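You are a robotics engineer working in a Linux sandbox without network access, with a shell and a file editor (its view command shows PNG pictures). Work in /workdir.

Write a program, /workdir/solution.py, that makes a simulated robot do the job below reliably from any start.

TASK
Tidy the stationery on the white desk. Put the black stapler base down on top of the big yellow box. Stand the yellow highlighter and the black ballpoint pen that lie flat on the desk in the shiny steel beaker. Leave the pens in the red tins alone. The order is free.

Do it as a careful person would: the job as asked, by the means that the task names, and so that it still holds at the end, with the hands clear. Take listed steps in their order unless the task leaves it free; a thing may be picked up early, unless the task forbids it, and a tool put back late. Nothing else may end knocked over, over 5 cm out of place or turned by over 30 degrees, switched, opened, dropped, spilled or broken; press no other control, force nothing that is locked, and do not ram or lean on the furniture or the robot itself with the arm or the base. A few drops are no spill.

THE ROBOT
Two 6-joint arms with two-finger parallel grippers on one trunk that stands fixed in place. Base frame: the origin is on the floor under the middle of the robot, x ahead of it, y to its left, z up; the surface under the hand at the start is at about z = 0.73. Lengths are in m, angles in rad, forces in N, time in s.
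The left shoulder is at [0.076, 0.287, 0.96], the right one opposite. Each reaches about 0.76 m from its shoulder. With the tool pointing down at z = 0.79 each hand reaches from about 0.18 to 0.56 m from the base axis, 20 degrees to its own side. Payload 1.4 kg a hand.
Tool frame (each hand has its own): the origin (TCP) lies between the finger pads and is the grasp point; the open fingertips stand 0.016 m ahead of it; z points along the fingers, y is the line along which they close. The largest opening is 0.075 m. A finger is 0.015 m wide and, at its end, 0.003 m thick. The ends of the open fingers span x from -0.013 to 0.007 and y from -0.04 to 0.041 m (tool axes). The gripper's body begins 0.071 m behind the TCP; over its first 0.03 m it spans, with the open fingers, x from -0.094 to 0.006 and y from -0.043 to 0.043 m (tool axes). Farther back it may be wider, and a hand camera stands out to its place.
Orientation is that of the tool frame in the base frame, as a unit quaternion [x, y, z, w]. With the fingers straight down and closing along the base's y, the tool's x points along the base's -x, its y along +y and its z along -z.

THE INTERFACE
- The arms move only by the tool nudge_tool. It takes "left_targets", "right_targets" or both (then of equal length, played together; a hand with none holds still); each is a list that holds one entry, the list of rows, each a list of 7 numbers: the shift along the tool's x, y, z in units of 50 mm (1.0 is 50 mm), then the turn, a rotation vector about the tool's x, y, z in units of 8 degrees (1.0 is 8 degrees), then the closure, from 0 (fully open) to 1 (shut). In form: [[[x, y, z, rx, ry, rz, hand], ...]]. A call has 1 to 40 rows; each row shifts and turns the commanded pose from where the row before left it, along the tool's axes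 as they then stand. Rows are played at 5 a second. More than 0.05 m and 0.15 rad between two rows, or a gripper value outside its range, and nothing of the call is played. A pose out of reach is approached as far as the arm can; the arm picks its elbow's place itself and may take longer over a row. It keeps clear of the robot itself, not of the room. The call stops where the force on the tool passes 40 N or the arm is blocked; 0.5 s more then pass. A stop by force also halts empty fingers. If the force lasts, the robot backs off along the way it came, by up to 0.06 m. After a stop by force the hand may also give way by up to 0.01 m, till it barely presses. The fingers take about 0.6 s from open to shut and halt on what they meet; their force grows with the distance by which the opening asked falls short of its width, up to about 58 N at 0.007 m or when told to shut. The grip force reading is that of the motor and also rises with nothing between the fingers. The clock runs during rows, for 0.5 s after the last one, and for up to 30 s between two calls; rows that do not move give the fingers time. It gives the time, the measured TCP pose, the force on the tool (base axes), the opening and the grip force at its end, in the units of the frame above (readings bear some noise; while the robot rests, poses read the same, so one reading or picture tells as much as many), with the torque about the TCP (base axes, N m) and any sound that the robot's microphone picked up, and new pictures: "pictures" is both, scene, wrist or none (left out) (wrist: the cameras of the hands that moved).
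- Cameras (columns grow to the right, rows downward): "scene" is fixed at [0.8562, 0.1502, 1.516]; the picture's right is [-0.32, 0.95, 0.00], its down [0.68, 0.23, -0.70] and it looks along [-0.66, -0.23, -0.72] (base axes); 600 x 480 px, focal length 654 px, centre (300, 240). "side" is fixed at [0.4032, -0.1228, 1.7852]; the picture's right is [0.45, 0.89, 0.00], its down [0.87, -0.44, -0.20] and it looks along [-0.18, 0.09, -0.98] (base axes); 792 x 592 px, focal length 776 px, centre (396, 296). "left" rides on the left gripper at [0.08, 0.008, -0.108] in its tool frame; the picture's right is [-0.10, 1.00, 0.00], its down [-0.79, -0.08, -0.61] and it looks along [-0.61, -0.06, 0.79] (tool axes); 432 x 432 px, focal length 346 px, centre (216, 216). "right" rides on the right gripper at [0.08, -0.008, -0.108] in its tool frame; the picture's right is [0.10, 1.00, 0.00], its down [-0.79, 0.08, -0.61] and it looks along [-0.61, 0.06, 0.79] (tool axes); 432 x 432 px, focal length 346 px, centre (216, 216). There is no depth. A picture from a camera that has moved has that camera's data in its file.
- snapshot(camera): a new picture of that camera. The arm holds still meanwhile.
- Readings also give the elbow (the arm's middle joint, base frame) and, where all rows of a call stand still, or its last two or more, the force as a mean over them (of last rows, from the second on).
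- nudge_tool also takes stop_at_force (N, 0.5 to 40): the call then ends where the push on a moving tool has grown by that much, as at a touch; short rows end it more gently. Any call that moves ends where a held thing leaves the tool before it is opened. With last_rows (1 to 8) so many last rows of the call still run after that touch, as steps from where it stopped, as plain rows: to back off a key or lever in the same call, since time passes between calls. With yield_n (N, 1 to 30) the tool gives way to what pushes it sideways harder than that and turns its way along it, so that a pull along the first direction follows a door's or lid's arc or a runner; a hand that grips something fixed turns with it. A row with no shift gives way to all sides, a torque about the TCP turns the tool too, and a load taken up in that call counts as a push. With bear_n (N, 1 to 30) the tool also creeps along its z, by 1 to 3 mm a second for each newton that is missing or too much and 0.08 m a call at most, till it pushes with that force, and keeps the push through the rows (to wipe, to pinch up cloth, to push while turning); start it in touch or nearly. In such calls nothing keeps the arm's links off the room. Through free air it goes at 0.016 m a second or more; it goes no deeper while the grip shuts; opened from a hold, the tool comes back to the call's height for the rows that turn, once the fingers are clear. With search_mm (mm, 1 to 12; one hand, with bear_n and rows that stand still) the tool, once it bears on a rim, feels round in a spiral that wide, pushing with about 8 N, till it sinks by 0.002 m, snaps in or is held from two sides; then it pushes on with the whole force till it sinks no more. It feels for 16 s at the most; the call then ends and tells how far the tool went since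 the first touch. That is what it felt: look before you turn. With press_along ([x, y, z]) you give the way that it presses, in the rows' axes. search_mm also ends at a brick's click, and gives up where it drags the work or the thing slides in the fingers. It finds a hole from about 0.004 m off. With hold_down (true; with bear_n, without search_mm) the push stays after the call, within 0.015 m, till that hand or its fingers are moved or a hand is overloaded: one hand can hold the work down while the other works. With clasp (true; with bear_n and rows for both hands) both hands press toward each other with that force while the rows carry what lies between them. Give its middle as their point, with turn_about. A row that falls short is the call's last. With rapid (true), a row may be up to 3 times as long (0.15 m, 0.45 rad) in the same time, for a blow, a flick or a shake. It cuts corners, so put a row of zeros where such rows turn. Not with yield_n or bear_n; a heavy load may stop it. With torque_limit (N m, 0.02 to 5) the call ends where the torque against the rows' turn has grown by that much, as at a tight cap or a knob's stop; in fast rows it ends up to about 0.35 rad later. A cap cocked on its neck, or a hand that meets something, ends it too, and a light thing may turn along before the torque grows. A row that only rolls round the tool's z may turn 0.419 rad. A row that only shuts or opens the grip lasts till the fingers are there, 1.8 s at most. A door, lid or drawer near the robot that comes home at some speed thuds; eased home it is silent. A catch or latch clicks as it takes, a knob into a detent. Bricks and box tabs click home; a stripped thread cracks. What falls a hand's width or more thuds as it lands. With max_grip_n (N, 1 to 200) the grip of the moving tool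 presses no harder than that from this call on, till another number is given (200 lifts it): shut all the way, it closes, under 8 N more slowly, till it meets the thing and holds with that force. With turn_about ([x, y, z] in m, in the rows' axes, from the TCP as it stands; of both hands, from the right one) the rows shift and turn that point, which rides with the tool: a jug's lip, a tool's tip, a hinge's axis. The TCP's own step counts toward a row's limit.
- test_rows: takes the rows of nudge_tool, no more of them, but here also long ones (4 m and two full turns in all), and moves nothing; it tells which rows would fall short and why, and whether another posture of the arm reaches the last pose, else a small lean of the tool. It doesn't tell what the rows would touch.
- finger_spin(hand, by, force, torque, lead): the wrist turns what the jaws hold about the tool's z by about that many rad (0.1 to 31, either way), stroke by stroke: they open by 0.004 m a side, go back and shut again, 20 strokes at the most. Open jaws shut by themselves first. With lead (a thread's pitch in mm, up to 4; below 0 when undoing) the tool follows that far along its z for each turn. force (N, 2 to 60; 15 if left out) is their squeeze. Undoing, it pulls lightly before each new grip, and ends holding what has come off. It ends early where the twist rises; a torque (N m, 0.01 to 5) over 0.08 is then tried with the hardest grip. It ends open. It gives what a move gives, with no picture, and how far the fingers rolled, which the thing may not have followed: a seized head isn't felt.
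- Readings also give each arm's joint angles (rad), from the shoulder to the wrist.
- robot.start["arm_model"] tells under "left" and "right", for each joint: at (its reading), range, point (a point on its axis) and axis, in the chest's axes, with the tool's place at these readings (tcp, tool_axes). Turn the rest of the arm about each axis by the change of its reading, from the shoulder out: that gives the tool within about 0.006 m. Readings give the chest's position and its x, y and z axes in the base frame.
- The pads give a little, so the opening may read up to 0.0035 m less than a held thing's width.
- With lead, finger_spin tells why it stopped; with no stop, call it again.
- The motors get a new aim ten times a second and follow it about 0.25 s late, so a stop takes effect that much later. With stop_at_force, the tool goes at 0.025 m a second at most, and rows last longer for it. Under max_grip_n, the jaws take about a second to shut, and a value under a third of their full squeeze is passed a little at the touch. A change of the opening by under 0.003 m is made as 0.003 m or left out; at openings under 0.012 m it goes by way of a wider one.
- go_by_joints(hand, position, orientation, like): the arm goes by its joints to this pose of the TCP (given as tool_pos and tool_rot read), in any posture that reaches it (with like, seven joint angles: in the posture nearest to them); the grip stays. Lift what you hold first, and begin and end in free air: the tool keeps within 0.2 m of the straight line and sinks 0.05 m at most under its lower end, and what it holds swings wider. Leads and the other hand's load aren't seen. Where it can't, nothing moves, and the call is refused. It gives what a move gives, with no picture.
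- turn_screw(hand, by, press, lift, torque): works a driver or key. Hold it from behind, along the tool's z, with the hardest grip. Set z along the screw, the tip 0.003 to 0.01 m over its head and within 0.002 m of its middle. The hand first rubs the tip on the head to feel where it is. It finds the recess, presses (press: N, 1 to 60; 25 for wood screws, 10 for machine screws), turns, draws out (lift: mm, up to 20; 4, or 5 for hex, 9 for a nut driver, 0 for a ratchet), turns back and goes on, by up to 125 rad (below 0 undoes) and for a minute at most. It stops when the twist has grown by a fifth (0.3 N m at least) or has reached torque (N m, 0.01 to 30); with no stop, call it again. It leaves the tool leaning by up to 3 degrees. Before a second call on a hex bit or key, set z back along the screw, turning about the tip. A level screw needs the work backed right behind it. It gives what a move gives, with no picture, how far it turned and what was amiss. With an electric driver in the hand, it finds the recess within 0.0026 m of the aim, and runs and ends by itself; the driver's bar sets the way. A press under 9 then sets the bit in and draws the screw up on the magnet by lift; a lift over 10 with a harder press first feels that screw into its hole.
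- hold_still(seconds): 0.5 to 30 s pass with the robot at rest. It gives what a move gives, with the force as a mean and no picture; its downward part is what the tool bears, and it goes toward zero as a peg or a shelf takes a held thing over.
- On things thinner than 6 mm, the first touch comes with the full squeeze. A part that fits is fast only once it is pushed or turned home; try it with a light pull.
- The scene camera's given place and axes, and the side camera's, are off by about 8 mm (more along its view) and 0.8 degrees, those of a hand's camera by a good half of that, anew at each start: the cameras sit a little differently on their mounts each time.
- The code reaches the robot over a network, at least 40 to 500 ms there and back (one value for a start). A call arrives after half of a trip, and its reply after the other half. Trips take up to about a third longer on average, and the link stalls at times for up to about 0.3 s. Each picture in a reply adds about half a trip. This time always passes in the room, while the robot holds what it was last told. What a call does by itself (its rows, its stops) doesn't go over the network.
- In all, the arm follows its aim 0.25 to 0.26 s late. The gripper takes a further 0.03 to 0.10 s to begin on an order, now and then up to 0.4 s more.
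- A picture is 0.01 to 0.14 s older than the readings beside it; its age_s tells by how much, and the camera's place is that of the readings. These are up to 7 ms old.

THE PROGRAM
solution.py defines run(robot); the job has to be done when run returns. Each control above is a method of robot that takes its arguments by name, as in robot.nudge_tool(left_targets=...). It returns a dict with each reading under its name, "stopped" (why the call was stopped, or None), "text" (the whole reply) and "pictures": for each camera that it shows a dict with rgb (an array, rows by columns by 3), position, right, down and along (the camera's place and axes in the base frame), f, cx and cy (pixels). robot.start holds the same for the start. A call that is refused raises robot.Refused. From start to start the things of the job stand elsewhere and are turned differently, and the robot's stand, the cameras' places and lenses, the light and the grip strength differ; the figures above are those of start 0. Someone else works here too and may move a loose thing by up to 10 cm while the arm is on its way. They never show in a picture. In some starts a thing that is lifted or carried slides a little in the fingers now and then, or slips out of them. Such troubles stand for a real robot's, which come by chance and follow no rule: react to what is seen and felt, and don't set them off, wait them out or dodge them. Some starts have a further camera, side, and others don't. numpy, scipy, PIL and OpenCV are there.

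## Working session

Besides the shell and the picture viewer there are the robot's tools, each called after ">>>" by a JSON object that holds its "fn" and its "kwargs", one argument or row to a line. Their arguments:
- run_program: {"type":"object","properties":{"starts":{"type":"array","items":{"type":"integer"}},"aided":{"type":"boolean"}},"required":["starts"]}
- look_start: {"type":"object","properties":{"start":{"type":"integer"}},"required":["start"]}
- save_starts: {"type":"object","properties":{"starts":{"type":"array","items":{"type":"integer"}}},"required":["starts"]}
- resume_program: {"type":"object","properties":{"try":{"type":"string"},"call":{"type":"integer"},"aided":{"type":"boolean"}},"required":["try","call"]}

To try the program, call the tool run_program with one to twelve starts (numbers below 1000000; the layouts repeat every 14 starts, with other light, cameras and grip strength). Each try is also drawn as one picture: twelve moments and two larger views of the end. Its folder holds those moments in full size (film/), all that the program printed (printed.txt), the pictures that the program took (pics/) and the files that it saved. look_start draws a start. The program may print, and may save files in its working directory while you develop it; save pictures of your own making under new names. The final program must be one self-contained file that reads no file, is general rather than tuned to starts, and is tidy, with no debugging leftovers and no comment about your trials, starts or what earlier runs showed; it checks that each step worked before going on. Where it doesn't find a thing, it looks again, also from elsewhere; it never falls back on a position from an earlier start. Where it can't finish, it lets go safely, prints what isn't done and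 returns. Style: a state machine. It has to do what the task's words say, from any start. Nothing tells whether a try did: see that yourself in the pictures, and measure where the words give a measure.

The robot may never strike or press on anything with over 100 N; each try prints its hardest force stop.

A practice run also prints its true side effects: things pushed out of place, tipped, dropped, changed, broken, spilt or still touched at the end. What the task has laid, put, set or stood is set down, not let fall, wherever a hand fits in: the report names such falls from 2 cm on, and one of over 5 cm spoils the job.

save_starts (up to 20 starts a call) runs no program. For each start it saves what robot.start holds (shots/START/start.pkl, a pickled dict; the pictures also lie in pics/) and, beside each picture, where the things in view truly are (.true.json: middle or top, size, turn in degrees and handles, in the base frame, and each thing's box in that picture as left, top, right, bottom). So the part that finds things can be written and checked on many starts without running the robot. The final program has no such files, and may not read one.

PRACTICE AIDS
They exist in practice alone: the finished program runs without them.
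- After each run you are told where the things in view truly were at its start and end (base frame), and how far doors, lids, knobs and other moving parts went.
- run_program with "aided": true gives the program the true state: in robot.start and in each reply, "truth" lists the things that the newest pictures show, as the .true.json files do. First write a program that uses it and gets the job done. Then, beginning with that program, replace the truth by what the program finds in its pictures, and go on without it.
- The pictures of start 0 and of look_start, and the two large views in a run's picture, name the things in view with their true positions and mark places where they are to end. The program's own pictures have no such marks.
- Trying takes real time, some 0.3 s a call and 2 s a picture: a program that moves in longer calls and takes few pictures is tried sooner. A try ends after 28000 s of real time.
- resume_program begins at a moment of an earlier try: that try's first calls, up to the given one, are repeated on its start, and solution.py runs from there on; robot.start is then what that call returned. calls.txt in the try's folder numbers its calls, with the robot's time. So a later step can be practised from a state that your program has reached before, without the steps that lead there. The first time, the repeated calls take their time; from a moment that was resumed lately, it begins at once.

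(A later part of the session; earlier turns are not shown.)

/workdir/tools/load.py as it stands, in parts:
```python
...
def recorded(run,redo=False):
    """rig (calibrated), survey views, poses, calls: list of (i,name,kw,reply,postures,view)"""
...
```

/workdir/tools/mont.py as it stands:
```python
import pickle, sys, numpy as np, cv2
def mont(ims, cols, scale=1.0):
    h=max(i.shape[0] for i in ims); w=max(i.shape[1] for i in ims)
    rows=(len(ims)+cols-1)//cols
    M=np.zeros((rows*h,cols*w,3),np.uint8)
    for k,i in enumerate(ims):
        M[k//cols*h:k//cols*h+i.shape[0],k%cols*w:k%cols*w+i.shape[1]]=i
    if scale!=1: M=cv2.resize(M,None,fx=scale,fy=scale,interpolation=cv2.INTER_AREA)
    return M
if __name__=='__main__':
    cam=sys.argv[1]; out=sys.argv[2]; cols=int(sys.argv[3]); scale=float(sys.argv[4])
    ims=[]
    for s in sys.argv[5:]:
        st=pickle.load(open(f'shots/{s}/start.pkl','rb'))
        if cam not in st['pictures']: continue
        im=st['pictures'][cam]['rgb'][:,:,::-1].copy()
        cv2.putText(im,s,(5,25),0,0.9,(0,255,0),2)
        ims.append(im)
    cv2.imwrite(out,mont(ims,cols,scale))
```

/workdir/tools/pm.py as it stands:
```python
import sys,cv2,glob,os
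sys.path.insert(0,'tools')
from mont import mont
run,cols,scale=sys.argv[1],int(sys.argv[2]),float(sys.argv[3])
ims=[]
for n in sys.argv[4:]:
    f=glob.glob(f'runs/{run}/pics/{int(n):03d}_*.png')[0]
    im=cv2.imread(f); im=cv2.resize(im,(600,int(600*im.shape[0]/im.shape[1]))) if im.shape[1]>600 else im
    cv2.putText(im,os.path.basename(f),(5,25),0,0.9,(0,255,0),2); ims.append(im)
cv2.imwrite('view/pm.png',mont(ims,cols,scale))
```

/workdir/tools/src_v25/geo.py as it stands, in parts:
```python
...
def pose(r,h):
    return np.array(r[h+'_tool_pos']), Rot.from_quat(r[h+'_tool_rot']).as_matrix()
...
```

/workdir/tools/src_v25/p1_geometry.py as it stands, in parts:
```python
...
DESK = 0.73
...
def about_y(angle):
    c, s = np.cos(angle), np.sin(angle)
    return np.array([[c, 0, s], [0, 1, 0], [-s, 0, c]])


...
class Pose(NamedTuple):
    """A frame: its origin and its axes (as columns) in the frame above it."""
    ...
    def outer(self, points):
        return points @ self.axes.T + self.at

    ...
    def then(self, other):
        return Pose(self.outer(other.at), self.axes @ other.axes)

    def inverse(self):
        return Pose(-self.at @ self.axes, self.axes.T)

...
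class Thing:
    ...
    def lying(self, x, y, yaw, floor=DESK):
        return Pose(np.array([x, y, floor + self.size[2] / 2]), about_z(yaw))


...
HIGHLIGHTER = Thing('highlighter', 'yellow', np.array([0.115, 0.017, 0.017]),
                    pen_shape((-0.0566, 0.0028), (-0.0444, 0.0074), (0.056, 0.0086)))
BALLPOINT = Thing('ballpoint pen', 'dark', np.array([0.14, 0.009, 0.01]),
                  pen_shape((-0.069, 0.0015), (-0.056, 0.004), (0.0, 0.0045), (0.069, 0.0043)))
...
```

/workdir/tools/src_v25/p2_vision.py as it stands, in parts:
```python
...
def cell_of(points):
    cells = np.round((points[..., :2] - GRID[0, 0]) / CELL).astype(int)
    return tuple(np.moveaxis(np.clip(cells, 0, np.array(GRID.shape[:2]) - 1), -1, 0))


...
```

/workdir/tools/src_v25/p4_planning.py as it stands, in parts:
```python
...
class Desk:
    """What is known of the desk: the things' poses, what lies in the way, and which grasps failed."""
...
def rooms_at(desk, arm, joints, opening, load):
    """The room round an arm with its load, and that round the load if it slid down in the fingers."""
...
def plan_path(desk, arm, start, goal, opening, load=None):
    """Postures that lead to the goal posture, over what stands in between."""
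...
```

>>> {"fn": "run_program", "kwargs": {
  "starts": [115],
  "aided": true
}}

```text
start 115: the program ran to its end; ended at 233 s after 180 calls; force stops 0; side effects: none; picture: runs/026_start115/film.png
truly, at the start (base frame, m): stapler middle [0.381, 0.132, 0.746], turned 106.0 degrees; photo paper box middle [0.38, 0.31, 0.755], turned 158.0 degrees; highlighter middle [0.428, -0.22, 0.739], turned 44.0 degrees; steel beaker middle [0.496, -0.048, 0.785], turned -92.0 degrees; ballpoint pen middle [0.607, 0.25, 0.735], turned 115.0 degrees; computer mouse middle [0.59, -0.29, 0.749], turned -10.0 degrees; document folder middle [0.45, -0.548, 0.747], turned -88.0 degrees; stapler arm middle [0.381, 0.133, 0.771], turned to -0.0 degrees (shut 0.0, open 9.0); document folder middle [0.45, -0.548, 0.74], turned -89.0 degrees; document folder middle [0.45, -0.548, 0.733], turned -91.0 degrees; keyboard right key middle [0.592, -0.126, 0.743], slid to -0.0 (shut 0.0, open 0.003); keyboard down key middle [0.613, -0.125, 0.743], slid to -0.0 (shut 0.0, open 0.003); sticky note pad middle [0.55, -0.55, 0.755], turned -65.0 degrees; keyboard left key middle [0.591, -0.088, 0.743], slid to -0.0 (shut 0.0, open 0.003); keyboard up key middle [0.612, -0.087, 0.743], slid to -0.0 (shut 0.0, open 0.003); enter key middle [0.645, -0.124, 0.743], slid to -0.0 (shut 0.0, open 0.003)
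truly, at the end (base frame, m): stapler middle [0.383, 0.309, 0.796], turned 158.0 degrees; photo paper box middle [0.38, 0.31, 0.755], turned 158.0 degrees; highlighter middle [0.507, -0.062, 0.792], turned 147.0 degrees; steel beaker middle [0.496, -0.048, 0.785], turned -92.0 degrees; ballpoint pen middle [0.485, -0.05, 0.804], turned -81.0 degrees; stapler arm middle [0.382, 0.309, 0.821], turned to -0.0 degrees (shut 0.0, open 9.0); document folder middle [0.45, -0.548, 0.747], turned -88.0 degrees; document folder middle [0.45, -0.548, 0.74], turned -89.0 degrees; document folder middle [0.45, -0.548, 0.733], turned -91.0 degrees; sticky note pad middle [0.55, -0.55, 0.755], turned -65.0 degrees
truly, parts that move: stapler arm turns from 0 (shut) to 9 (open) degrees: -0 at the start, -0 to -0 on the way, -0 at the end; keyboard right key slides from 0 (shut) to 3 (open) mm: -0 at the start, -0 to -0 on the way, -0 at the end; keyboard down key slides from 0 (shut) to 3 (open) mm: -0 at the start, -0 to -0 on the way, -0 at the end; keyboard left key slides from 0 (shut) to 3 (open) mm: -0 at the start, -0 to -0 on the way, -0 at the end; keyboard up key slides from 0 (shut) to 3 (open) mm: -0 at the start, -0 to -0 on the way, -0 at the end; enter key slides from 0 (shut) to 3 (open) mm: -0 at the start, -0 to -0 on the way, -0 at the end; keyboard ctrl key slides from 0 (shut) to 3 (open) mm: -0 at the start, -0 to -0 on the way, -0 at the end; keyboard shift key slides from 0 (shut) to 3 (open) mm: -0 at the start, -0 to -0 on the way, -0 at the end
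```

```bash
cd /workdir; cat src/dev_probe.py; cat runs/026_start115/dev.txt | cut -c1-130 | sed -n 1,140p; cat runs/025_start115/pics/104_left.json; ls runs/025_start115/pics | sed -n 1,12p; ls tools
```

```text
def run(robot):
    import pickle
    d = Driver(robot)
    for hand, arm in d.rig.arms.items():
        d.play(hand, [station(arm, *PARKED)], BRISK)
    rng = np.random.default_rng(0)
    out = []
    for hand in ('right', 'left'):
        arm = d.rig.arms[hand]
        n = 0
        while n < (350 if hand == 'right' else 80):
            p = station(arm, rng.uniform(0.13, 0.4), rng.uniform(-0.25, 0.45), rng.uniform(0.745, 0.9), rng.uniform(-180, 180), 0)
            p = Pose(p.at, p.axes @ about_y(rng.uniform(-35, 35) * DEGREE) @ about_x(rng.uniform(-15, 15) * DEGREE))
            j = arm.joints(p)
            if arm.leeway(j) < 0.03:
                continue
            hi = arm.joints(p.shifted(UP * 0.1))
            if arm.leeway(hi) < 0.03:
                continue
            n += 1
            path = np.vstack([np.linspace(d.joints(hand), hi, 14)[1:], np.linspace(hi, j, 6)[1:]])
            poses = [d.aims[hand]] + [arm.read_pose(q) for q in path]
            steps = [a.inverse().then(b) for a, b in zip(poses, poses[1:])]
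            rows = [[*(s.at / 0.05).tolist(), *(turn_of(s.axes) / (8 * DEGREE)).tolist(), 0] for s in steps]
            try:
                r = robot.test_rows(**{hand + '_targets': [rows]})
                out.append((hand, path, r['text']))
            except robot.Refused as e:
                out.append((hand, path, 'REFUSED ' + str(e)))
    pickle.dump((robot.start, out), open('probe.pkl', 'wb'))
survey 0
inspect 34
  locate yellow box [0.377 0.312 0.755] up 1.00 2.00 0.97
  locate stapler [0.378 0.133 0.758] up 1.00 2.00 0.94
  locate beaker [ 0.493 -0.047  0.785] up 1.00 1.86 0.83
  locate highlighter [ 0.426 -0.219  0.738] up 1.00 1.71 0.95
  locate ballpoint pen [0.605 0.252 0.735] up 1.00 2.00 0.98
choose 36
  choose highlighter right 2.9 open 0.034 None
approach 36
descend 37
  locate highlighter [ 0.426 -0.217  0.738] up 1.00 1.33 0.93
  sink [ 3. -0.  4.] 4
  locate highlighter [ 0.449 -0.172  0.738] up 1.00 1.46 0.97
aim_anew 45
  locate highlighter [ 0.449 -0.172  0.738] up 1.00 1.46 0.96
approach 48
descend 49
  locate highlighter [ 0.45  -0.173  0.738] up 1.00 2.29 0.93
  sink [1. 1. 7.] 4
  locate highlighter [ 0.45  -0.174  0.738] up 1.00 2.29 0.95
  sink [ 0. -2. -1.] -1
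  sink [2. 1. 2.] 2
  locate highlighter [ 0.449 -0.173  0.738] up 1.00 1.61 0.79
take 61
Trouble: the right hand was stopped: stopped in row 5 (right hand): the held thing left the tool; the commanded pose is now the me
recover 64
inspect 69
  locate yellow box [0.377 0.312 0.755] up 1.00 2.00 0.97
  locate stapler [0.378 0.133 0.758] up 1.00 2.00 0.94
  locate beaker [ 0.493 -0.047  0.785] up 1.00 2.00 0.85
  locate highlighter [ 0.442 -0.177  0.738] up 1.00 1.51 0.97
  locate ballpoint pen [0.605 0.252 0.735] up 1.00 2.00 0.98
choose 72
  choose highlighter right 10.5 open 0.034 None
approach 72
descend 73
  locate highlighter [ 0.442 -0.177  0.738] up 1.00 2.31 0.96
  sink [ 0. -0.  1.] 1
  locate highlighter [ 0.442 -0.176  0.738] up 1.00 2.32 0.96
  sink [-0.  2.  1.] 1
  sink [-0.  1.  1.] 1
  locate highlighter [ 0.442 -0.178  0.738] up 1.00 1.64 0.78
take 85
carry 88
  fit_held [-0.025 -0.     0.026] -> [-0.029 -0.     0.031] turn 0.00
  locate beaker [ 0.495 -0.046  0.785] up 1.00 1.56 0.94
lower 92
  sink [ 0. -1.  1.] 1
  sink [1. 1. 1.] 1
  sink [-0.  1.  2.] 2
  sink [ 1. -1.  2.] 2
  sink [ 1.  0. -1.] -1
  sink [0. 0. 0.] 0
  locate beaker [ 0.495 -0.044  0.785] up 1.00 1.17 0.73
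release 101
inspect 107
  locate yellow box [0.377 0.312 0.755] up 1.00 2.68 0.91
  locate stapler [0.379 0.134 0.758] up 1.00 2.78 0.82
  locate beaker [ 0.494 -0.046  0.785] up 1.00 3.00 0.85
  locate highlighter None
  find_standing highlighter [ 0.502 -0.052  0.79 ]
  locate ballpoint pen [0.605 0.252 0.735] up 1.00 2.61 0.92
choose 109
  choose ballpoint pen left 3.1 open 0.034 None
approach 109
descend 110
  locate ballpoint pen [0.606 0.251 0.735] up 1.00 0.93 0.95
  sink [1. 2. 3.] 3
  locate ballpoint pen [0.606 0.251 0.735] up 1.00 0.89 0.95
  sink [-1. -0. -3.] -3
  sink [ 1. -0.  1.] 1
  locate ballpoint pen [0.607 0.251 0.735] up 1.00 0.79 0.94
take 122
carry 125
  fit_held [ 0.047 -0.     0.017] -> [ 0.045 -0.     0.02 ] turn 0.01
  locate beaker [ 0.493 -0.047  0.785] up 1.00 1.44 0.86
lower 130
  sink [ 0.  2. -3.] -3
  sink [ 0. -0.  1.] -1
  sink [ 1. -3.  4.] 3
  sink [-1.  1. -0.] -0
  sink [-1.  1. -2.] -2
  sink [-1.  1. -2.] -2
  locate beaker [ 0.494 -0.046  0.785] up 1.00 1.72 0.62
release 139
inspect 145
  locate yellow box [0.377 0.312 0.755] up 1.00 2.00 0.97
  locate stapler [0.378 0.133 0.758] up 1.00 2.00 0.94
  locate beaker [ 0.494 -0.046  0.785] up 1.00 2.42 0.88
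  find_standing highlighter [ 0.505 -0.056  0.791]
  locate ballpoint pen None
  find_standing ballpoint pen [ 0.496 -0.047  0.802]
choose 147
  choose stapler left 0.1 open 0.075 None
approach 147
descend 148
  locate stapler [0.379 0.132 0.758] up 1.00 1.78 0.97
  sink [ 3. -3.  1.] 1
  locate stapler [0.379 0.133 0.758] up 1.00 1.78 0.93
  sink [ 2. -1.  1.] 1
  sink [ 0. -0. -2.] -2
  locate stapler [0.379 0.133 0.758] up 1.00 1.36 0.94
take 160
carry 163
  fit_held [-0.003  0.     0.001] -> [-0.003 -0.     0.001] turn 0.02
  locate yellow box [0.378 0.312 0.755] up 1.00 1.18 0.97
lower 167
  sink [ 0. -0.  8.] -1
  sink [1. 0. 5.] 4
  locate yellow box [0.377 0.312 0.755] up 1.00 1.19 0.96
release 172
inspect 178
  locate yellow box [0.377 0.312 0.755] up 1.00 2.83 0.60
  locate stapler [0.381 0.31  0.808] up 1.00 3.00 0.77
  locate beaker [ 0.494 -0.047  0.785] up 1.00 1.93 0.67
  find_standing highlighter [ 0.502 -0.054  0.79 ]
  find_standing ballpoint pen [ 0.482 -0.05   0.805]
choose 180
  choose stapler left 0.1 open 0.075 None
finish 180
{"position": [0.372, -0.1035, 0.9275], "right": [-0.4703, 0.8702, 0.1466], "down": [-0.3282, -0.3268, 0.8863], "along": [0.8192, 0.3688, 0.4393], "f": 345.8, "cx": 216.0, "cy": 216.0, "age_s": 0.042}000_left.json
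000_left.png
000_right.json
000_right.png
000_scene.json
000_scene.png
000_side.json
000_side.png
003_scene.json
003_scene.png
004_side.json
004_side.png
calib.py
crops.py
desks.pkl
dv.sh
ed.py
entry.pkl
entry_views.pkl
fitarm.py
fitarm2.py
fitshape.py
grip.py
held.pkl
inhand.py
inhand2.py
kin0.py
lint.py
load.py
logm.py
mc.py
mc2.py
mc3.py
mk_desks.py
mk_entry.py
mk_held.py
mont.py
moves.py
pm.py
pnp.py
recm.py
slides.py
slides2.py
slips.py
solution_v25.py
src_v10
src_v19
src_v20
src_v25
stap.py
states.sh
strain.py
summ.py
t_beak.py
t_body.py
t_body2.py
t_body3.py
t_cal.py
t_carry.py
t_crop.py
t_entry.py
t_entry2.py
t_held.py
t_held2.py
t_lean.py
t_maps.py
t_over.py
t_path.py
t_plan.py
t_poses.py
t_spot.py
t_stand.py
t_stand2.py
t_tips.py
timeline.py
vant.py
```

```bash
cd /workdir; cat src/p1_geometry.py
```

```text
"""Tidy the desk: the stapler onto the yellow box, both loose pens into the steel beaker.

The program surveys the desk, calibrates its arms and cameras on the things that it sees, and
then runs a state machine that picks, carries, sets down and checks one thing after the other.
Lengths are in m, angles in rad, and places in the robot's base frame unless said otherwise.
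"""
from collections import Counter
from contextlib import suppress
from dataclasses import dataclass
from functools import lru_cache
from itertools import product
from typing import NamedTuple

import cv2
import numpy as np
from scipy.interpolate import interp1d
from scipy.spatial.transform import Rotation, Slerp

# ---------------------------------------------------------------------------- geometry

DESK = 0.73
UP = np.array([0.0, 0.0, 1.0])
DEGREE = np.pi / 180


def about_x(angle):
    c, s = np.cos(angle), np.sin(angle)
    return np.array([[1, 0, 0], [0, c, -s], [0, s, c]])


def about_y(angle):
    c, s = np.cos(angle), np.sin(angle)
    return np.array([[c, 0, s], [0, 1, 0], [-s, 0, c]])


def about_z(angle):
    c, s = np.cos(angle), np.sin(angle)
    return np.array([[c, -s, 0], [s, c, 0], [0, 0, 1]])


def about(vector):
    return cv2.Rodrigues(np.asarray(vector, float))[0]


def turn_of(axes):
    return Rotation.from_matrix(axes).as_rotvec()


def heading(vector):
    return np.arctan2(vector[1], vector[0])


def length(vector):
    return np.linalg.norm(vector, axis=-1)


class Pose(NamedTuple):
    """A frame: its origin and its axes (as columns) in the frame above it."""
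    at: np.ndarray
    axes: np.ndarray

    def outer(self, points):
        return points @ self.axes.T + self.at

    def inner(self, points):
        return (points - self.at) @ self.axes

    def then(self, other):
        return Pose(self.outer(other.at), self.axes @ other.axes)

    def inverse(self):
        return Pose(-self.at @ self.axes, self.axes.T)

    def shifted(self, shift):
        return Pose(self.at + shift, self.axes)

    def slid(self, step):
        """Moved over the desk by (x, y, turn about the vertical)."""
        return Pose(self.at + [step[0], step[1], 0], about_z(step[2]) @ self.axes)


def block(xs, ys, zs):
    return np.array(list(product(xs, ys, zs)), float)


def ring(radius, height, count=48):
    angles = np.linspace(0, 2 * np.pi, count, endpoint=False)
    return np.c_[radius * np.cos(angles), radius * np.sin(angles), np.full(count, height)]


def tube(*sections):
    """Points of a body along x, from oval sections (x, half width, half height, middle z)."""
    circle = ring(1, 0, 16)
    return np.vstack([np.c_[np.full(16, x), circle[:, 0] * wide, z + circle[:, 1] * high]
                      for x, wide, high, z in sections])


def solve(errors, start, spread, tolerance, rounds=4, trust=1.0):
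    """Robust least squares for unknowns that lie about `spread` from zero."""
    guess = np.array(start, float)
    for _ in range(rounds):
        now = errors(guess)
        slope = np.stack([(errors(guess + step) - now) / 1e-3 for step in np.diag(spread * 1e-3)], 1)
        weighted = slope.T * trust / (tolerance ** 2 + now ** 2)
        guess -= spread * np.linalg.solve(weighted @ slope + np.eye(len(guess)),
                                          weighted @ now + guess / spread)
    return guess


# ---------------------------------------------------------------------------- the things

@dataclass(frozen=True, eq=False)
class Thing:
    """A thing of the job. Its frame lies in its middle, x along it and z up as it stands."""
    name: str
    tone: str
    size: np.ndarray
    points: np.ndarray

    @property
    def ends(self):
        return np.outer([-0.5, 0.5], [self.size[0], 0, 0])

    def lying(self, x, y, yaw, floor=DESK):
        return Pose(np.array([x, y, floor + self.size[2] / 2]), about_z(yaw))


def pen_shape(*sections):
    return tube(*[(x, radius, radius, 0) for x, radius in sections])


BOX = Thing('yellow box', 'yellow', np.array([0.16, 0.1, 0.05]),
            block((-0.0794, 0.0794), (-0.0495, 0.0495), (-0.025, 0.0245)))
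STAPLER = Thing('stapler', 'dark', np.array([0.15, 0.038, 0.056]), np.vstack([
    *[block((-x, x), (-y, y), (-0.028, -0.021))
      for x, y in ((0.074, 0.0085), (0.071, 0.015), (0.0645, 0.018))],
    tube((-0.069, 0.008, 0.0055, 0.0175), (-0.062, 0.0165, 0.0115, 0.02), (-0.03, 0.019, 0.013, 0.02),
         (0.021, 0.0187, 0.013, 0.014), (0.067, 0.0174, 0.012, 0.004), (0.073, 0.012, 0.009, 0.0))]))
BEAKER = Thing('beaker', 'dark', np.array([0.076, 0.076, 0.11]), ring(0.038, 0.0555))
HIGHLIGHTER = Thing('highlighter', 'yellow', np.array([0.115, 0.017, 0.017]),
                    pen_shape((-0.0566, 0.0028), (-0.0444, 0.0074), (0.056, 0.0086)))
BALLPOINT = Thing('ballpoint pen', 'dark', np.array([0.14, 0.009, 0.01]),
                  pen_shape((-0.069, 0.0015), (-0.056, 0.004), (0.0, 0.0045), (0.069, 0.0043)))
BOX_TOP = DESK + BOX.size[2]
BEAKER_FLOOR, BEAKER_RIM = DESK + 0.005, DESK + BEAKER.size[2]
PENS = HIGHLIGHTER, BALLPOINT
THINGS = {thing.name: thing for thing in (BOX, STAPLER, BEAKER, HIGHLIGHTER, BALLPOINT)}


# ---------------------------------------------------------------------------- the arms

FULL_OPENING = 0.075
FINGERS_DOWN = np.diag([-1.0, 1.0, -1.0])
TOOL_IN_WRIST = np.array([[0, 0, 1.0], [0, 1, 0], [-1, 0, 0]])
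TCP_FROM_WRIST = np.array([0.0441, 0, 0.1663])
SHOULDER_OUT, UPPER_ARM, FOREARM, WRIST = 0.02, 0.264, np.array([0.245, 0, 0.06]), 0.074
FINGER = np.vstack([block((-0.013, 0.007), (0, 0.003), (0.016,)),
                    block((-0.03, 0.006), (0, 0.008), (-0.01,)),
                    block((-0.092, 0.006), (0, 0.027), (-0.058, -0.075))])
PALM = block((-0.094, 0.006), (-0.043, 0.043), (-0.071, -0.095))
HAND_CAMERA = np.array([0.087, 0, -0.118])

# What may be amiss with an arm: its joints' zeros, its place, its camera's place and aim.
ARM_SPREAD = np.r_[np.array([0.6, 0.6, 0.8, 3.5, 3.5, 3.5]) * DEGREE, [0.006] * 3,
                   [0.007] * 3, [0.3 * DEGREE] * 3]


def fingers(opening):
    """The corners of both fingers in the tool frame."""
    return [(FINGER + [0, opening / 2, 0]) * [1, side, 1] for side in (1, -1)]


class Arm:
    """An arm's kinematics, both as its motors read and as corrected by the calibration."""

    def __init__(self, name, start):
        model = start['arm_model'][name]
        self.name = name
        self.side = 1 if name == 'left' else -1
        self.base = np.r_[model['point'][0][:2], 0] + start['chest position']
        self.low, self.high = np.delete(model['range'], 2, 0).T
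        self.usual = self.read_joints(Pose(self.base + [0.34, -0.1 * self.side, -0.14], FINGERS_DOWN))
        self.calibrate(np.zeros(len(ARM_SPREAD)))

    def calibrate(self, faults):
        """Takes on the faults; the arm's own place is off by faults[6:9] in its usual posture."""
        self.faults = faults
        self.zeros = faults[:6]
        self.shift = (faults[6:9] + self.read_pose(self.usual).at
                      - self.read_pose(self.usual + self.zeros).at)

    def chain(self, joints):
        """The tool's pose, and the shoulder, elbow, forearm's end, wrist and wrist motor."""
        swing = about_z(-self.side * joints[0])
        pitch = joints[1] + joints[2] - np.pi / 2
        hand = swing @ about_y(pitch + joints[3])
        shoulder = self.base + swing[:, 0] * SHOULDER_OUT
        elbow = shoulder + swing @ about_y(joints[1])[:, 2] * UPPER_ARM
        cuff = elbow + swing @ about_y(pitch) @ FOREARM
        wrist = cuff + hand[:, 0] * WRIST
        axes = (hand @ about_z(self.side * (joints[4] - np.pi / 2))
                @ about_x(-self.side * joints[5]) @ TOOL_IN_WRIST)
        return (Pose(wrist + axes @ TCP_FROM_WRIST, axes),
                np.array([shoulder, elbow, cuff, wrist, wrist + hand[:, 2] * 0.065]))

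    def read_pose(self, joints):
        return self.chain(joints)[0]

    def read_joints(self, pose):
        """The joint angles (elbow up) at which the motors read this pose, or None."""
        wrist = pose.at - pose.axes @ TCP_FROM_WRIST - self.base
        swing = heading(wrist)
        hand = about_z(-swing) @ pose.axes @ TOOL_IN_WRIST.T
        pitch = np.arctan2(-hand[2, 0], hand[0, 0])
        out = np.hypot(*wrist[:2]) - SHOULDER_OUT - WRIST * np.cos(pitch)
        up = wrist[2] + WRIST * np.sin(pitch)
        span, forearm = np.hypot(out, up), np.hypot(FOREARM[0], FOREARM[2])
        if not 0.1 < span < UPPER_ARM + forearm:
            return None
        lean = np.arctan2(out, up) - np.arccos(
            (UPPER_ARM ** 2 + span ** 2 - forearm ** 2) / (2 * UPPER_ARM * span))
        slope = (np.arctan2(UPPER_ARM * np.cos(lean) - up, out - UPPER_ARM * np.sin(lean))
                 + np.arctan2(FOREARM[2], FOREARM[0]))
        return np.array([-self.side * swing, lean, slope - lean + np.pi / 2, pitch - slope,
                         self.side * np.arcsin(np.clip(hand[1, 0], -1, 1)) + np.pi / 2,
                         -self.side * np.arctan2(-hand[1, 2], hand[1, 1])])

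    def pose(self, joints):
        """Where the tool truly is at these readings."""
        return self.read_pose(joints + self.zeros).shifted(self.shift)

    def joints(self, pose):
        """The readings at which the tool truly has this pose, or None."""
        joints = self.read_joints(pose.shifted(-self.shift))
        return None if joints is None else joints - self.zeros

    def leeway(self, joints):
        """How far the posture is from a joint's end and from the stretched elbow."""
        if joints is None:
            return -1.0
        return min(np.min(joints - self.low), np.min(self.high - joints), joints[2] - 0.45)

    def body(self, joints):
        """The tool's true pose, and the arm as capsules (one end, other end, radius)."""
        tool, knots = self.chain(joints + self.zeros)
        tool = tool.shifted(self.shift)
        shoulder, elbow, cuff, wrist, motor = knots + self.shift
        barrel, camera = tool.outer(np.array([[-0.044, 0, -0.1], HAND_CAMERA]))
        return tool, [(shoulder, elbow, 0.05), (elbow, cuff, 0.055), (cuff, motor, 0.04),
                      (wrist, motor, 0.04), (wrist, barrel, 0.035), (barrel, camera, 0.019)]
```

```bash
cd /workdir; cat > solution.py <<'E'
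import pickle
def run(robot):
    out=[robot.start]+[robot.snapshot(camera=c) for c in ('left','scene','side')]
    pickle.dump(out,open('dump.pkl','wb'))
    print(robot.start['left_joint angles'], robot.start['left_tool_pos'], robot.start['left_width'], robot.start['left_ft_force'])
E
```

```text
(no output)
```

>>> {"fn": "resume_program", "kwargs": {
  "try": "025_start115",
  "call": 89,
  "aided": true
}}

```text
start 115: the program ran to its end; ended at 117 s after 3 calls; force stops 0; side effects: pen is still touched; picture: runs/027_start115/film.png
truly, at the start (base frame, m): stapler middle [0.381, 0.132, 0.746], turned 106.0 degrees; photo paper box middle [0.38, 0.31, 0.755], turned 158.0 degrees; highlighter middle [0.428, -0.22, 0.739], turned 44.0 degrees; steel beaker middle [0.496, -0.048, 0.785], turned -92.0 degrees; ballpoint pen middle [0.607, 0.25, 0.735], turned 115.0 degrees; computer mouse middle [0.59, -0.29, 0.749], turned -10.0 degrees; document folder middle [0.45, -0.548, 0.747], turned -88.0 degrees; stapler arm middle [0.381, 0.133, 0.771], turned to -0.0 degrees (shut 0.0, open 9.0); document folder middle [0.45, -0.548, 0.74], turned -89.0 degrees; document folder middle [0.45, -0.548, 0.733], turned -91.0 degrees; keyboard right key middle [0.592, -0.126, 0.743], slid to -0.0 (shut 0.0, open 0.003); keyboard down key middle [0.613, -0.125, 0.743], slid to -0.0 (shut 0.0, open 0.003); sticky note pad middle [0.55, -0.55, 0.755], turned -65.0 degrees; keyboard left key middle [0.591, -0.088, 0.743], slid to -0.0 (shut 0.0, open 0.003); keyboard up key middle [0.612, -0.087, 0.743], slid to -0.0 (shut 0.0, open 0.003); enter key middle [0.645, -0.124, 0.743], slid to -0.0 (shut 0.0, open 0.003)
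truly, at the end (base frame, m): stapler middle [0.381, 0.132, 0.746], turned 106.0 degrees; photo paper box middle [0.38, 0.31, 0.755], turned 158.0 degrees; highlighter middle [0.5, -0.04, 0.792], turned 95.0 degrees; steel beaker middle [0.496, -0.048, 0.785], turned -92.0 degrees; ballpoint pen middle [0.598, 0.248, 0.758], turned 114.0 degrees; keyboard ctrl key middle [0.583, 0.128, 0.743], slid to -0.0 (shut 0.0, open 0.003); memory stick middle [0.752, 0.275, 0.734], turned -90.0 degrees; keyboard caps key middle [0.626, 0.125, 0.743], slid to -0.0 (shut 0.0, open 0.003); keyboard shift key middle [0.605, 0.119, 0.743], slid to -0.0 (shut 0.0, open 0.003); keyboard tab key middle [0.646, 0.13, 0.743], slid to -0.0 (shut 0.0, open 0.003); memory stick middle [0.752, 0.23, 0.734], turned -80.0 degrees; keyboard esc key middle [0.667, 0.131, 0.743], slid to -0.0 (shut 0.0, open 0.003); keyboard fn key middle [0.584, 0.099, 0.743], slid to -0.0 (shut 0.0, open 0.003); keyboard q key middle [0.647, 0.106, 0.743], slid to -0.0 (shut 0.0, open 0.003); keyboard a key middle [0.627, 0.096, 0.743], slid to -0.0 (shut 0.0, open 0.003); keyboard 1 key middle [0.668, 0.107, 0.743], slid to -0.0 (shut 0.0, open 0.003)
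truly, parts that move: stapler arm turns from 0 (shut) to 9 (open) degrees: -0 at the start, -0 to -0 on the way, -0 at the end; keyboard right key slides from 0 (shut) to 3 (open) mm: -0 at the start, -0 to -0 on the way, -0 at the end; keyboard down key slides from 0 (shut) to 3 (open) mm: -0 at the start, -0 to -0 on the way, -0 at the end; keyboard left key slides from 0 (shut) to 3 (open) mm: -0 at the start, -0 to -0 on the way, -0 at the end; keyboard up key slides from 0 (shut) to 3 (open) mm: -0 at the start, -0 to -0 on the way, -0 at the end; enter key slides from 0 (shut) to 3 (open) mm: -0 at the start, -0 to -0 on the way, -0 at the end; keyboard ctrl key slides from 0 (shut) to 3 (open) mm: -0 at the start, -0 to -0 on the way, -0 at the end; keyboard shift key slides from 0 (shut) to 3 (open) mm: -0 at the start, -0 to -0 on the way, -0 at the end
[-0.122, 1.162, 0.0, 0.894, 1.108, 1.398, 1.876] [0.5797, 0.2927, 0.7729] 0.0075 [0.3, 0.0, -2.5]
```

>>> {"fn": "resume_program", "kwargs": {
  "try": "025_start115",
  "call": 90,
  "aided": true
}}

```text
start 115: the program ran to its end; ended at 124 s after 3 calls; force stops 0; side effects: keyboard was pushed out of place; pen is still touched; picture: runs/028_start115/film.png
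truly, at the start (base frame, m): stapler middle [0.381, 0.132, 0.746], turned 106.0 degrees; photo paper box middle [0.38, 0.31, 0.755], turned 158.0 degrees; highlighter middle [0.428, -0.22, 0.739], turned 44.0 degrees; steel beaker middle [0.496, -0.048, 0.785], turned -92.0 degrees; ballpoint pen middle [0.607, 0.25, 0.735], turned 115.0 degrees; computer mouse middle [0.59, -0.29, 0.749], turned -10.0 degrees; document folder middle [0.45, -0.548, 0.747], turned -88.0 degrees; stapler arm middle [0.381, 0.133, 0.771], turned to -0.0 degrees (shut 0.0, open 9.0); document folder middle [0.45, -0.548, 0.74], turned -89.0 degrees; document folder middle [0.45, -0.548, 0.733], turned -91.0 degrees; keyboard right key middle [0.592, -0.126, 0.743], slid to -0.0 (shut 0.0, open 0.003); keyboard down key middle [0.613, -0.125, 0.743], slid to -0.0 (shut 0.0, open 0.003); sticky note pad middle [0.55, -0.55, 0.755], turned -65.0 degrees; keyboard left key middle [0.591, -0.088, 0.743], slid to -0.0 (shut 0.0, open 0.003); keyboard up key middle [0.612, -0.087, 0.743], slid to -0.0 (shut 0.0, open 0.003); enter key middle [0.645, -0.124, 0.743], slid to -0.0 (shut 0.0, open 0.003)
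truly, at the end (base frame, m): stapler middle [0.381, 0.132, 0.746], turned 106.0 degrees; photo paper box middle [0.38, 0.31, 0.755], turned 158.0 degrees; highlighter middle [0.486, -0.053, 0.792], turned 167.0 degrees; steel beaker middle [0.496, -0.048, 0.785], turned -93.0 degrees; ballpoint pen middle [0.486, -0.052, 0.935], turned 12.0 degrees; keyboard alt key middle [0.572, -0.016, 0.743], slid to -0.0 (shut 0.0, open 0.003); keyboard fn key middle [0.567, 0.013, 0.743], slid to -0.0 (shut 0.0, open 0.003); keyboard space key middle [0.587, -0.091, 0.743], slid to -0.0 (shut 0.0, open 0.003); keyboard c key middle [0.597, -0.035, 0.743], slid to -0.0 (shut 0.0, open 0.003); keyboard x key middle [0.594, -0.016, 0.743], slid to -0.0 (shut 0.0, open 0.003); keyboard v key middle [0.601, -0.054, 0.743], slid to -0.0 (shut 0.0, open 0.003); keyboard y key middle [0.59, 0.003, 0.743], slid to -0.0 (shut 0.0, open 0.003); keyboard b key middle [0.605, -0.073, 0.743], slid to -0.0 (shut 0.0, open 0.003); keyboard ctrl key middle [0.561, 0.041, 0.743], slid to -0.0 (shut 0.0, open 0.003); keyboard n key middle [0.608, -0.092, 0.743], slid to -0.0 (shut 0.0, open 0.003); keyboard shift key middle [0.584, 0.036, 0.743], slid to -0.0 (shut 0.0, open 0.003)
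truly, parts that move: stapler arm turns from 0 (shut) to 9 (open) degrees: -0 at the start, -0 to -0 on the way, -0 at the end; keyboard right key slides from 0 (shut) to 3 (open) mm: -0 at the start, -0 to -0 on the way, -0 at the end; keyboard down key slides from 0 (shut) to 3 (open) mm: -0 at the start, -0 to -0 on the way, -0 at the end; keyboard left key slides from 0 (shut) to 3 (open) mm: -0 at the start, -0 to -0 on the way, -0 at the end; keyboard up key slides from 0 (shut) to 3 (open) mm: -0 at the start, -0 to -0 on the way, -0 at the end; enter key slides from 0 (shut) to 3 (open) mm: -0 at the start, -0 to -0 on the way, -0 at the end; keyboard ctrl key slides from 0 (shut) to 3 (open) mm: -0 at the start, -0 to -0 on the way, -0 at the end; keyboard caps key slides from 0 (shut) to 3 (open) mm: -0 at the start, -0 to -0 on the way, -0 at the end
[0.979, 1.033, 0.0, 0.642, 1.14, 2.934, 1.187] [0.483, -0.0529, 0.9836] 0.0075 [-0.7, 3.9, -2.2]
```

```bash
cd /workdir; cat tools/load.py; cat tools/mk_desks.py; python - <<'E'
import pickle,numpy as np
for r in ('027','028'):
    out=pickle.load(open(f'runs/{r}_start115/dump.pkl','rb'))
    seen=set()
    for o in out:
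        for t in o.get('truth',[]):
            if 'ballpoint' in str(t.get('name')): print(r,t)
    print({k:v for k,v in out[0].items() if k.startswith('left')})
E
```

```text
import glob,pickle,json,sys,time,types
def source(parts=None):
    return ''.join(open(f).read() for f in sorted(glob.glob('/workdir/src/p[0-9]*_*.py')))
exec(compile(source(),'prog','exec'))
np.set_printoptions(precision=3,suppress=True,linewidth=170)
TRUE={'photo paper box':BOX,'stapler':STAPLER,'steel beaker':BEAKER,'highlighter':HIGHLIGHTER,'ballpoint pen':BALLPOINT}
def truth_poses(things):
    return {TRUE[t['name']].name:TRUE[t['name']].lying(*t['centre'][:2],np.radians(t['yaw'])) for t in things if t['name'] in TRUE}
def postures_of(r): return {h:(np.delete(r[h+'_joint angles'],2),r[h+'_width']) for h in ('left','right')}
def shot(s):
    st=pickle.load(open(f'/workdir/shots/{s}/start.pkl','rb'));T=[]
    for f in glob.glob(f'/workdir/shots/{s}/pics/*.true.json'): T+=json.load(open(f))['things']
    return st,truth_poses(T)
def dyaw(a,b): return np.degrees((heading(a.axes[:,0])-heading(b.axes[:,0])+np.pi)%(2*np.pi)-np.pi)
def draw(view,items,scale=1,mask=None):
    im=np.dstack([view.grey]*3);im[...,0]-=view.tones['yellow'].clip(0)*.7;im=(255*(im.clip(0,255)/255)**.7)
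    m=view.clear if mask is None else mask
    im[...,2]+=(1-m)*40;im=cv2.resize(im.clip(0,255).astype(np.uint8),None,fx=scale,fy=scale,interpolation=cv2.INTER_CUBIC)
    for P,col in items:
        if view.camera.depth(P).min()<0.02: continue
        u=(view.camera.project(P)+.5)*scale-.5
        cv2.polylines(im,[cv2.convexHull((u*8).astype(np.int32))],True,col,1,cv2.LINE_AA,3)
    return im
def survey_log(run):
    L=pickle.load(open(f'/workdir/runs/{run}/log.pkl','rb'));rig=Rig(L[0]['r']);views=[];T={}
    for e in L[1:]:
        for c,p in e['r'].get('pictures',{}).items(): views.append(View(rig,c,p,postures_of(e['r'])))
        T.update(truth_poses(e['r'].get('truth',[])))
    T.update(truth_poses(L[0]['r']['truth']))
    return L,rig,views,T
import os
def truth3d(things):
    out={}
    for t in things:
        if t['name'] in TRUE:
            th=TRUE[t['name']];c=np.array(t['centre'],float);out[th.name]=(c,t.get('yaw'),t.get('tilt'),t)
    return out
def recorded(run,redo=False):
    """rig (calibrated), survey views, poses, calls: list of (i,name,kw,reply,postures,view)"""
    st,L=pickle.load(open(f'/workdir/runs/{run}/rec.pkl','rb'));rig=Rig(st);rd=st;C=[]
    for i,(n,kw,r) in enumerate(L):
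        if 'left_tool_pos' in r: rd=r
        C.append(types.SimpleNamespace(i=i,name=n,kw=kw,r=r,rd=rd,post=postures_of(rd),cam=kw.get('camera')))
    def view(c): return View(rig,c.cam,c.r['pictures'][c.cam],c.post)
    k=[c.i for c in C if c.cam=='right'][6]
    f=f'/workdir/runs/{run}/cal.pkl'
    if redo or not os.path.exists(f):
        views=[view(c) for c in C[:k+1] if c.cam];P=calibrate(rig,views)
        pickle.dump(({h:rig.faults(h) for h in [*rig.arms,*rig.fixed]},{k:tuple(v) for k,v in P.items()}),open(f,'wb'))
    F,P=pickle.load(open(f,'rb'))
    for h,x in F.items(): rig.calibrate(h,x)
    return st,rig,{k:Pose(*v) for k,v in P.items()},C,view,k
exec(open('/workdir/tools/load.py').read())
out=[]
for f in sorted(glob.glob('/workdir/runs/010*/rec.pkl')):
    run=f.split('/')[-2];st,rig,P,C,view,k=recorded(run)
    d=Desk(P,[view(c) for c in C[:k+1] if c.cam])
    out.append((run,{k:v for k,v in st.items() if k!='pictures'},{h:rig.faults(h) for h in rig.arms},{k:tuple(v) for k,v in P.items()},d.gap,d.clutter,d.bare))
pickle.dump(out,open('/workdir/tools/desks.pkl','wb'))
027 {'name': 'ballpoint pen', 'centre': [0.598, 0.248, 0.758], 'size': [0.14, 0.009, 0.01], 'yaw': 114.0, 'tilt': 2, 'foot_top_z': [0.753, 0.764]}
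027 {'name': 'ballpoint pen', 'centre': [0.598, 0.248, 0.758], 'size': [0.14, 0.009, 0.01], 'yaw': 114.0, 'tilt': 2, 'foot_top_z': [0.753, 0.764]}
027 {'name': 'ballpoint pen', 'centre': [0.598, 0.248, 0.758], 'size': [0.14, 0.009, 0.01], 'yaw': 114.0, 'tilt': 2, 'foot_top_z': [0.753, 0.764]}
027 {'name': 'ballpoint pen', 'centre': [0.598, 0.248, 0.758], 'size': [0.14, 0.009, 0.01], 'yaw': 114.0, 'tilt': 2, 'foot_top_z': [0.753, 0.764]}
{'left_tool_pos': [0.5797, 0.2927, 0.7729], 'left_tool_rot': [0.838, -0.539, 0.047, 0.074], 'left_ft_force': [0.3, 0.0, -2.5], 'left_moment': [-0.01, -0.04, 0.01], 'left_width': 0.0075, 'left_grasp_force': 50.7, 'left_joint angles': [-0.122, 1.162, 0.0, 0.894, 1.108, 1.398, 1.876], 'left_elbow': [0.3199, 0.332, 1.0648], "left joints allow a turn about the tool's z of": [0.524, -0.175]}
028 {'name': 'ballpoint pen', 'centre': [0.486, -0.052, 0.935], 'size': [0.14, 0.009, 0.01], 'yaw': 12.0, 'tilt': 87, 'foot_top_z': [0.865, 1.006]}
028 {'name': 'ballpoint pen', 'centre': [0.486, -0.052, 0.935], 'size': [0.14, 0.009, 0.01], 'yaw': 12.0, 'tilt': 87, 'foot_top_z': [0.865, 1.006]}
028 {'name': 'ballpoint pen', 'centre': [0.486, -0.052, 0.935], 'size': [0.14, 0.009, 0.01], 'yaw': 12.0, 'tilt': 87, 'foot_top_z': [0.865, 1.006]}
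028 {'name': 'ballpoint pen', 'centre': [0.486, -0.052, 0.935], 'size': [0.14, 0.009, 0.01], 'yaw': 12.0, 'tilt': 87, 'foot_top_z': [0.865, 1.006]}
{'left_tool_pos': [0.483, -0.0529, 0.9836], 'left_tool_rot': [-0.182, 0.751, 0.18, 0.608], 'left_ft_force': [-0.7, 3.9, -2.2], 'left_moment': [-0.05, 0.04, -0.03], 'left_width': 0.0075, 'left_grasp_force': 50.7, 'left_joint angles': [0.979, 1.033, 0.0, 0.642, 1.14, 2.934, 1.187], 'left_elbow': [0.1979, 0.095, 1.0948], "left joints allow a turn about the tool's z of": [0.175, -0.873]}
```

```bash
cd /workdir; cat > tools/t_115.py <<'E'
exec(open('/workdir/tools/load.py').read())
st,rig,P,C,view,k=recorded('026_start115')
d=Desk(P,[view(c) for c in C[:k+1] if c.cam])
arm=rig.arms['left']
j0=np.delete([-0.122, 1.162, 0.0, 0.894, 1.108, 1.398, 1.876],2); j1=np.delete([0.979, 1.033, 0.0, 0.642, 1.14, 2.934, 1.187],2)
pen=BALLPOINT.lying(0.598,0.248,np.radians(114),0.753)
held=arm.pose(j0).inverse().then(pen)
print('held',held.at,'tool',arm.pose(j0).at, 'pen at end',arm.pose(j1).then(held).at,arm.pose(j1).then(held).axes[:,0])
d.poses[HIGHLIGHTER.name]=Pose(np.array([0.5,-0.04,0.792]),about_y(np.pi/2))
path=plan_path(d,arm,j0,j1,0.0075,(BALLPOINT,held))
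for j in [j0,*path]:
    p=arm.pose(j).then(held);e=p.outer(BALLPOINT.ends);c=cell_of(e)
    print(arm.pose(j).at,e[0],'gap',d.gap[c][0].round(3),'clut',d.clutter[c][0].round(3),np.round(rooms_at(d,arm,j,0.0075,(BALLPOINT,held)),3))
im=np.dstack([(d.gap<1e-6)*255,d.bare*100,((d.clutter-DESK-0.017)*10000).clip(0,255)]).astype(np.uint8)
cv2.imwrite('view/desk.png',cv2.resize(im,None,fx=3,fy=3,interpolation=0))
E
python tools/t_115.py
```

```text
held [0.05  0.001 0.018] tool [0.578 0.296 0.768] pen at end [ 0.483 -0.051  0.932] [ 0.031 -0.004  1.   ]
[0.578 0.296 0.768] [0.626 0.184 0.758] gap 0.02 clut 0.747 [0.02 0.02]
[0.579 0.296 0.786] [0.628 0.184 0.775] gap 0.02 clut 0.747 [0.024 0.02 ]
[0.58  0.296 0.803] [0.628 0.184 0.793] gap 0.02 clut 0.747 [0.041 0.035]
[0.579 0.296 0.821] [0.628 0.184 0.81 ] gap 0.02 clut 0.747 [0.05  0.053]
[0.578 0.296 0.838] [0.626 0.184 0.828] gap 0.02 clut 0.747 [0.051 0.07 ]
[0.579 0.283 0.837] [0.62  0.169 0.82 ] gap 0.006 clut 0.747 [0.048 0.063]
[0.579 0.27  0.836] [0.612 0.155 0.813] gap 0.0 clut 0.752 [0.046 0.053]
[0.579 0.257 0.836] [0.605 0.141 0.806] gap 0.0 clut 0.759 [0.045 0.04 ]
[0.579 0.244 0.837] [0.598 0.129 0.8  ] gap 0.0 clut 0.766 [0.033 0.027]
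[0.579 0.231 0.838] [0.592 0.118 0.794] gap 0.0 clut 0.768 [0.022 0.016]
[0.579 0.219 0.839] [0.585 0.107 0.789] gap 0.0 clut 0.764 [0.024 0.018]
[0.579 0.206 0.841] [0.579 0.097 0.785] gap 0.0 clut 0.759 [0.023 0.017]
[0.578 0.193 0.844] [0.573 0.088 0.781] gap 0.0 clut 0.755 [0.022 0.016]
[0.578 0.18  0.847] [0.567 0.079 0.778] gap 0.0 clut 0.753 [0.023 0.017]
[0.576 0.167 0.851] [0.562 0.071 0.776] gap 0.0 clut 0.749 [0.025 0.019]
[0.575 0.153 0.856] [0.557 0.063 0.775] gap 0.004 clut 0.747 [0.026 0.02 ]
[0.573 0.14  0.861] [0.552 0.056 0.775] gap 0.008 clut 0.747 [0.026 0.02 ]
[0.571 0.126 0.867] [0.548 0.049 0.775] gap 0.012 clut 0.747 [0.027 0.021]
[0.568 0.113 0.873] [0.543 0.041 0.777] gap 0.017 clut 0.747 [0.028 0.022]
[0.565 0.099 0.88 ] [0.539 0.034 0.779] gap 0.022 clut 0.747 [0.031 0.025]
[0.561 0.084 0.887] [0.535 0.027 0.782] gap 0.026 clut 0.747 [0.031 0.028]
[0.556 0.07  0.895] [0.531 0.02  0.786] gap 0.032 clut 0.747 [0.032 0.033]
[0.551 0.056 0.903] [0.527 0.012 0.791] gap 0.036 clut 0.747 [0.031 0.032]
[0.545 0.041 0.912] [0.523 0.005 0.797] gap 0.042 clut 0.747 [0.022 0.022]
[0.538 0.027 0.921] [ 0.518 -0.003  0.804] gap 0.046 clut 0.747 [0.012 0.013]
[0.53  0.013 0.931] [ 0.513 -0.01   0.812] gap 0.052 clut 0.747 [0.002 0.003]
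[ 0.521 -0.002  0.941] [ 0.508 -0.018  0.82 ] gap 0.058 clut 0.747 [-0.005 -0.005]
[ 0.511 -0.016  0.951] [ 0.502 -0.026  0.83 ] gap 0.064 clut 0.747 [0.001 0.001]
[ 0.501 -0.03   0.962] [ 0.496 -0.034  0.84 ] gap 0.071 clut 0.747 [-0.007 -0.007]
[ 0.489 -0.044  0.973] [ 0.489 -0.042  0.851] gap 0.08 clut 0.747 [ 0.001 -0.002]
[ 0.476 -0.057  0.984] [ 0.481 -0.05   0.862] gap 0.086 clut 0.747 [0.015 0.011]
[ 0.476 -0.057  0.984] [ 0.481 -0.05   0.862] gap 0.086 clut 0.747 [0.015 0.011]
```

```bash
cd /workdir; cat > solution.py <<'E'
import pickle
def run(robot):
    out=[robot.start]+[robot.snapshot(camera=c) for c in ('left','scene','side')]
    pickle.dump(out,open('dump.pkl','wb'))
    print(robot.start['left_joint angles'], robot.start['left_tool_pos'], robot.start['left_width'], robot.start['left_ft_force'])
    T={t['name']:t for o in out for t in o['truth'] if t['name'] in ('ballpoint pen','highlighter','steel beaker')}
    print(list(T.values()))
E
python tools/pm.py 025_start115 3 1.0 148 149 150 170 171 173 182 186 190
```

```text
(no output)
```

>>> {"fn": "resume_program", "kwargs": {
  "try": "025_start115",
  "call": 136,
  "aided": true
}}

```text
start 115: the program ran to its end; ended at 188 s after 3 calls; force stops 0; side effects: steel cup tipped; keyboard was pushed out of place; steel cup was pushed out of place; pen is still touched; picture: runs/029_start115/film.png
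truly, at the start (base frame, m): stapler middle [0.381, 0.132, 0.746], turned 106.0 degrees; photo paper box middle [0.38, 0.31, 0.755], turned 158.0 degrees; highlighter middle [0.428, -0.22, 0.739], turned 44.0 degrees; steel beaker middle [0.496, -0.048, 0.785], turned -92.0 degrees; ballpoint pen middle [0.607, 0.25, 0.735], turned 115.0 degrees; computer mouse middle [0.59, -0.29, 0.749], turned -10.0 degrees; document folder middle [0.45, -0.548, 0.747], turned -88.0 degrees; stapler arm middle [0.381, 0.133, 0.771], turned to -0.0 degrees (shut 0.0, open 9.0); document folder middle [0.45, -0.548, 0.74], turned -89.0 degrees; document folder middle [0.45, -0.548, 0.733], turned -91.0 degrees; keyboard right key middle [0.592, -0.126, 0.743], slid to -0.0 (shut 0.0, open 0.003); keyboard down key middle [0.613, -0.125, 0.743], slid to -0.0 (shut 0.0, open 0.003); sticky note pad middle [0.55, -0.55, 0.755], turned -65.0 degrees; keyboard left key middle [0.591, -0.088, 0.743], slid to -0.0 (shut 0.0, open 0.003); keyboard up key middle [0.612, -0.087, 0.743], slid to -0.0 (shut 0.0, open 0.003); enter key middle [0.645, -0.124, 0.743], slid to -0.0 (shut 0.0, open 0.003)
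truly, at the end (base frame, m): stapler middle [0.381, 0.132, 0.746], turned 106.0 degrees; photo paper box middle [0.38, 0.31, 0.755], turned 158.0 degrees; highlighter middle [0.465, -0.147, 0.741], turned -118.0 degrees; steel beaker middle [0.478, -0.123, 0.763], turned 168.0 degrees; ballpoint pen middle [0.494, -0.034, 0.898], turned 169.0 degrees; keyboard alt key middle [0.576, -0.008, 0.743], slid to -0.0 (shut 0.0, open 0.003); keyboard fn key middle [0.571, 0.02, 0.743], slid to -0.0 (shut 0.0, open 0.003); keyboard ctrl key middle [0.567, 0.049, 0.743], slid to -0.0 (shut 0.0, open 0.003); keyboard x key middle [0.597, -0.01, 0.743], slid to -0.0 (shut 0.0, open 0.003); keyboard y key middle [0.594, 0.009, 0.743], slid to -0.0 (shut 0.0, open 0.003); keyboard c key middle [0.6, -0.029, 0.743], slid to -0.0 (shut 0.0, open 0.003); keyboard v key middle [0.603, -0.048, 0.743], slid to -0.0 (shut 0.0, open 0.003); keyboard space key middle [0.588, -0.084, 0.743], slid to -0.0 (shut 0.0, open 0.003); keyboard shift key middle [0.589, 0.043, 0.743], slid to -0.0 (shut 0.0, open 0.003); keyboard b key middle [0.606, -0.066, 0.743], slid to -0.0 (shut 0.0, open 0.003); keyboard s key middle [0.617, 0.003, 0.743], slid to -0.0 (shut 0.0, open 0.003)
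truly, parts that move: stapler arm turns from 0 (shut) to 9 (open) degrees: -0 at the start, -0 to -0 on the way, -0 at the end; keyboard right key slides from 0 (shut) to 3 (open) mm: -0 at the start, -0 to -0 on the way, -0 at the end; keyboard down key slides from 0 (shut) to 3 (open) mm: -0 at the start, -0 to -0 on the way, -0 at the end; keyboard left key slides from 0 (shut) to 3 (open) mm: -0 at the start, -0 to -0 on the way, -0 at the end; keyboard up key slides from 0 (shut) to 3 (open) mm: -0 at the start, -0 to -0 on the way, -0 at the end; enter key slides from 0 (shut) to 3 (open) mm: -0 at the start, -0 to -0 on the way, -0 at the end; keyboard ctrl key slides from 0 (shut) to 3 (open) mm: -0 at the start, -0 to -0 on the way, -0 at the end; keyboard caps key slides from 0 (shut) to 3 (open) mm: -0 at the start, -0 to -0 on the way, -0 at the end
[0.3, 1.107, 0.0, 0.85, 1.091, 0.298, 1.691] [0.5045, -0.0174, 0.9611] 0.0075 [6.9, 0.3, -0.3]
[{'name': 'highlighter', 'centre': [0.465, -0.147, 0.741], 'size': [0.115, 0.016, 0.018], 'yaw': -118.0, 'tilt': 90, 'foot_top_z': [0.732, 0.751]}, {'name': 'steel beaker', 'centre': [0.478, -0.123, 0.763], 'size': [0.08, 0.076, 0.11], 'yaw': 168.0, 'tilt': 85, 'foot_top_z': [0.708, 0.818]}, {'name': 'ballpoint pen', 'centre': [0.494, -0.034, 0.898], 'size': [0.14, 0.009, 0.01], 'yaw': 169.0, 'tilt': 90, 'foot_top_z': [0.828, 0.968]}]
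```

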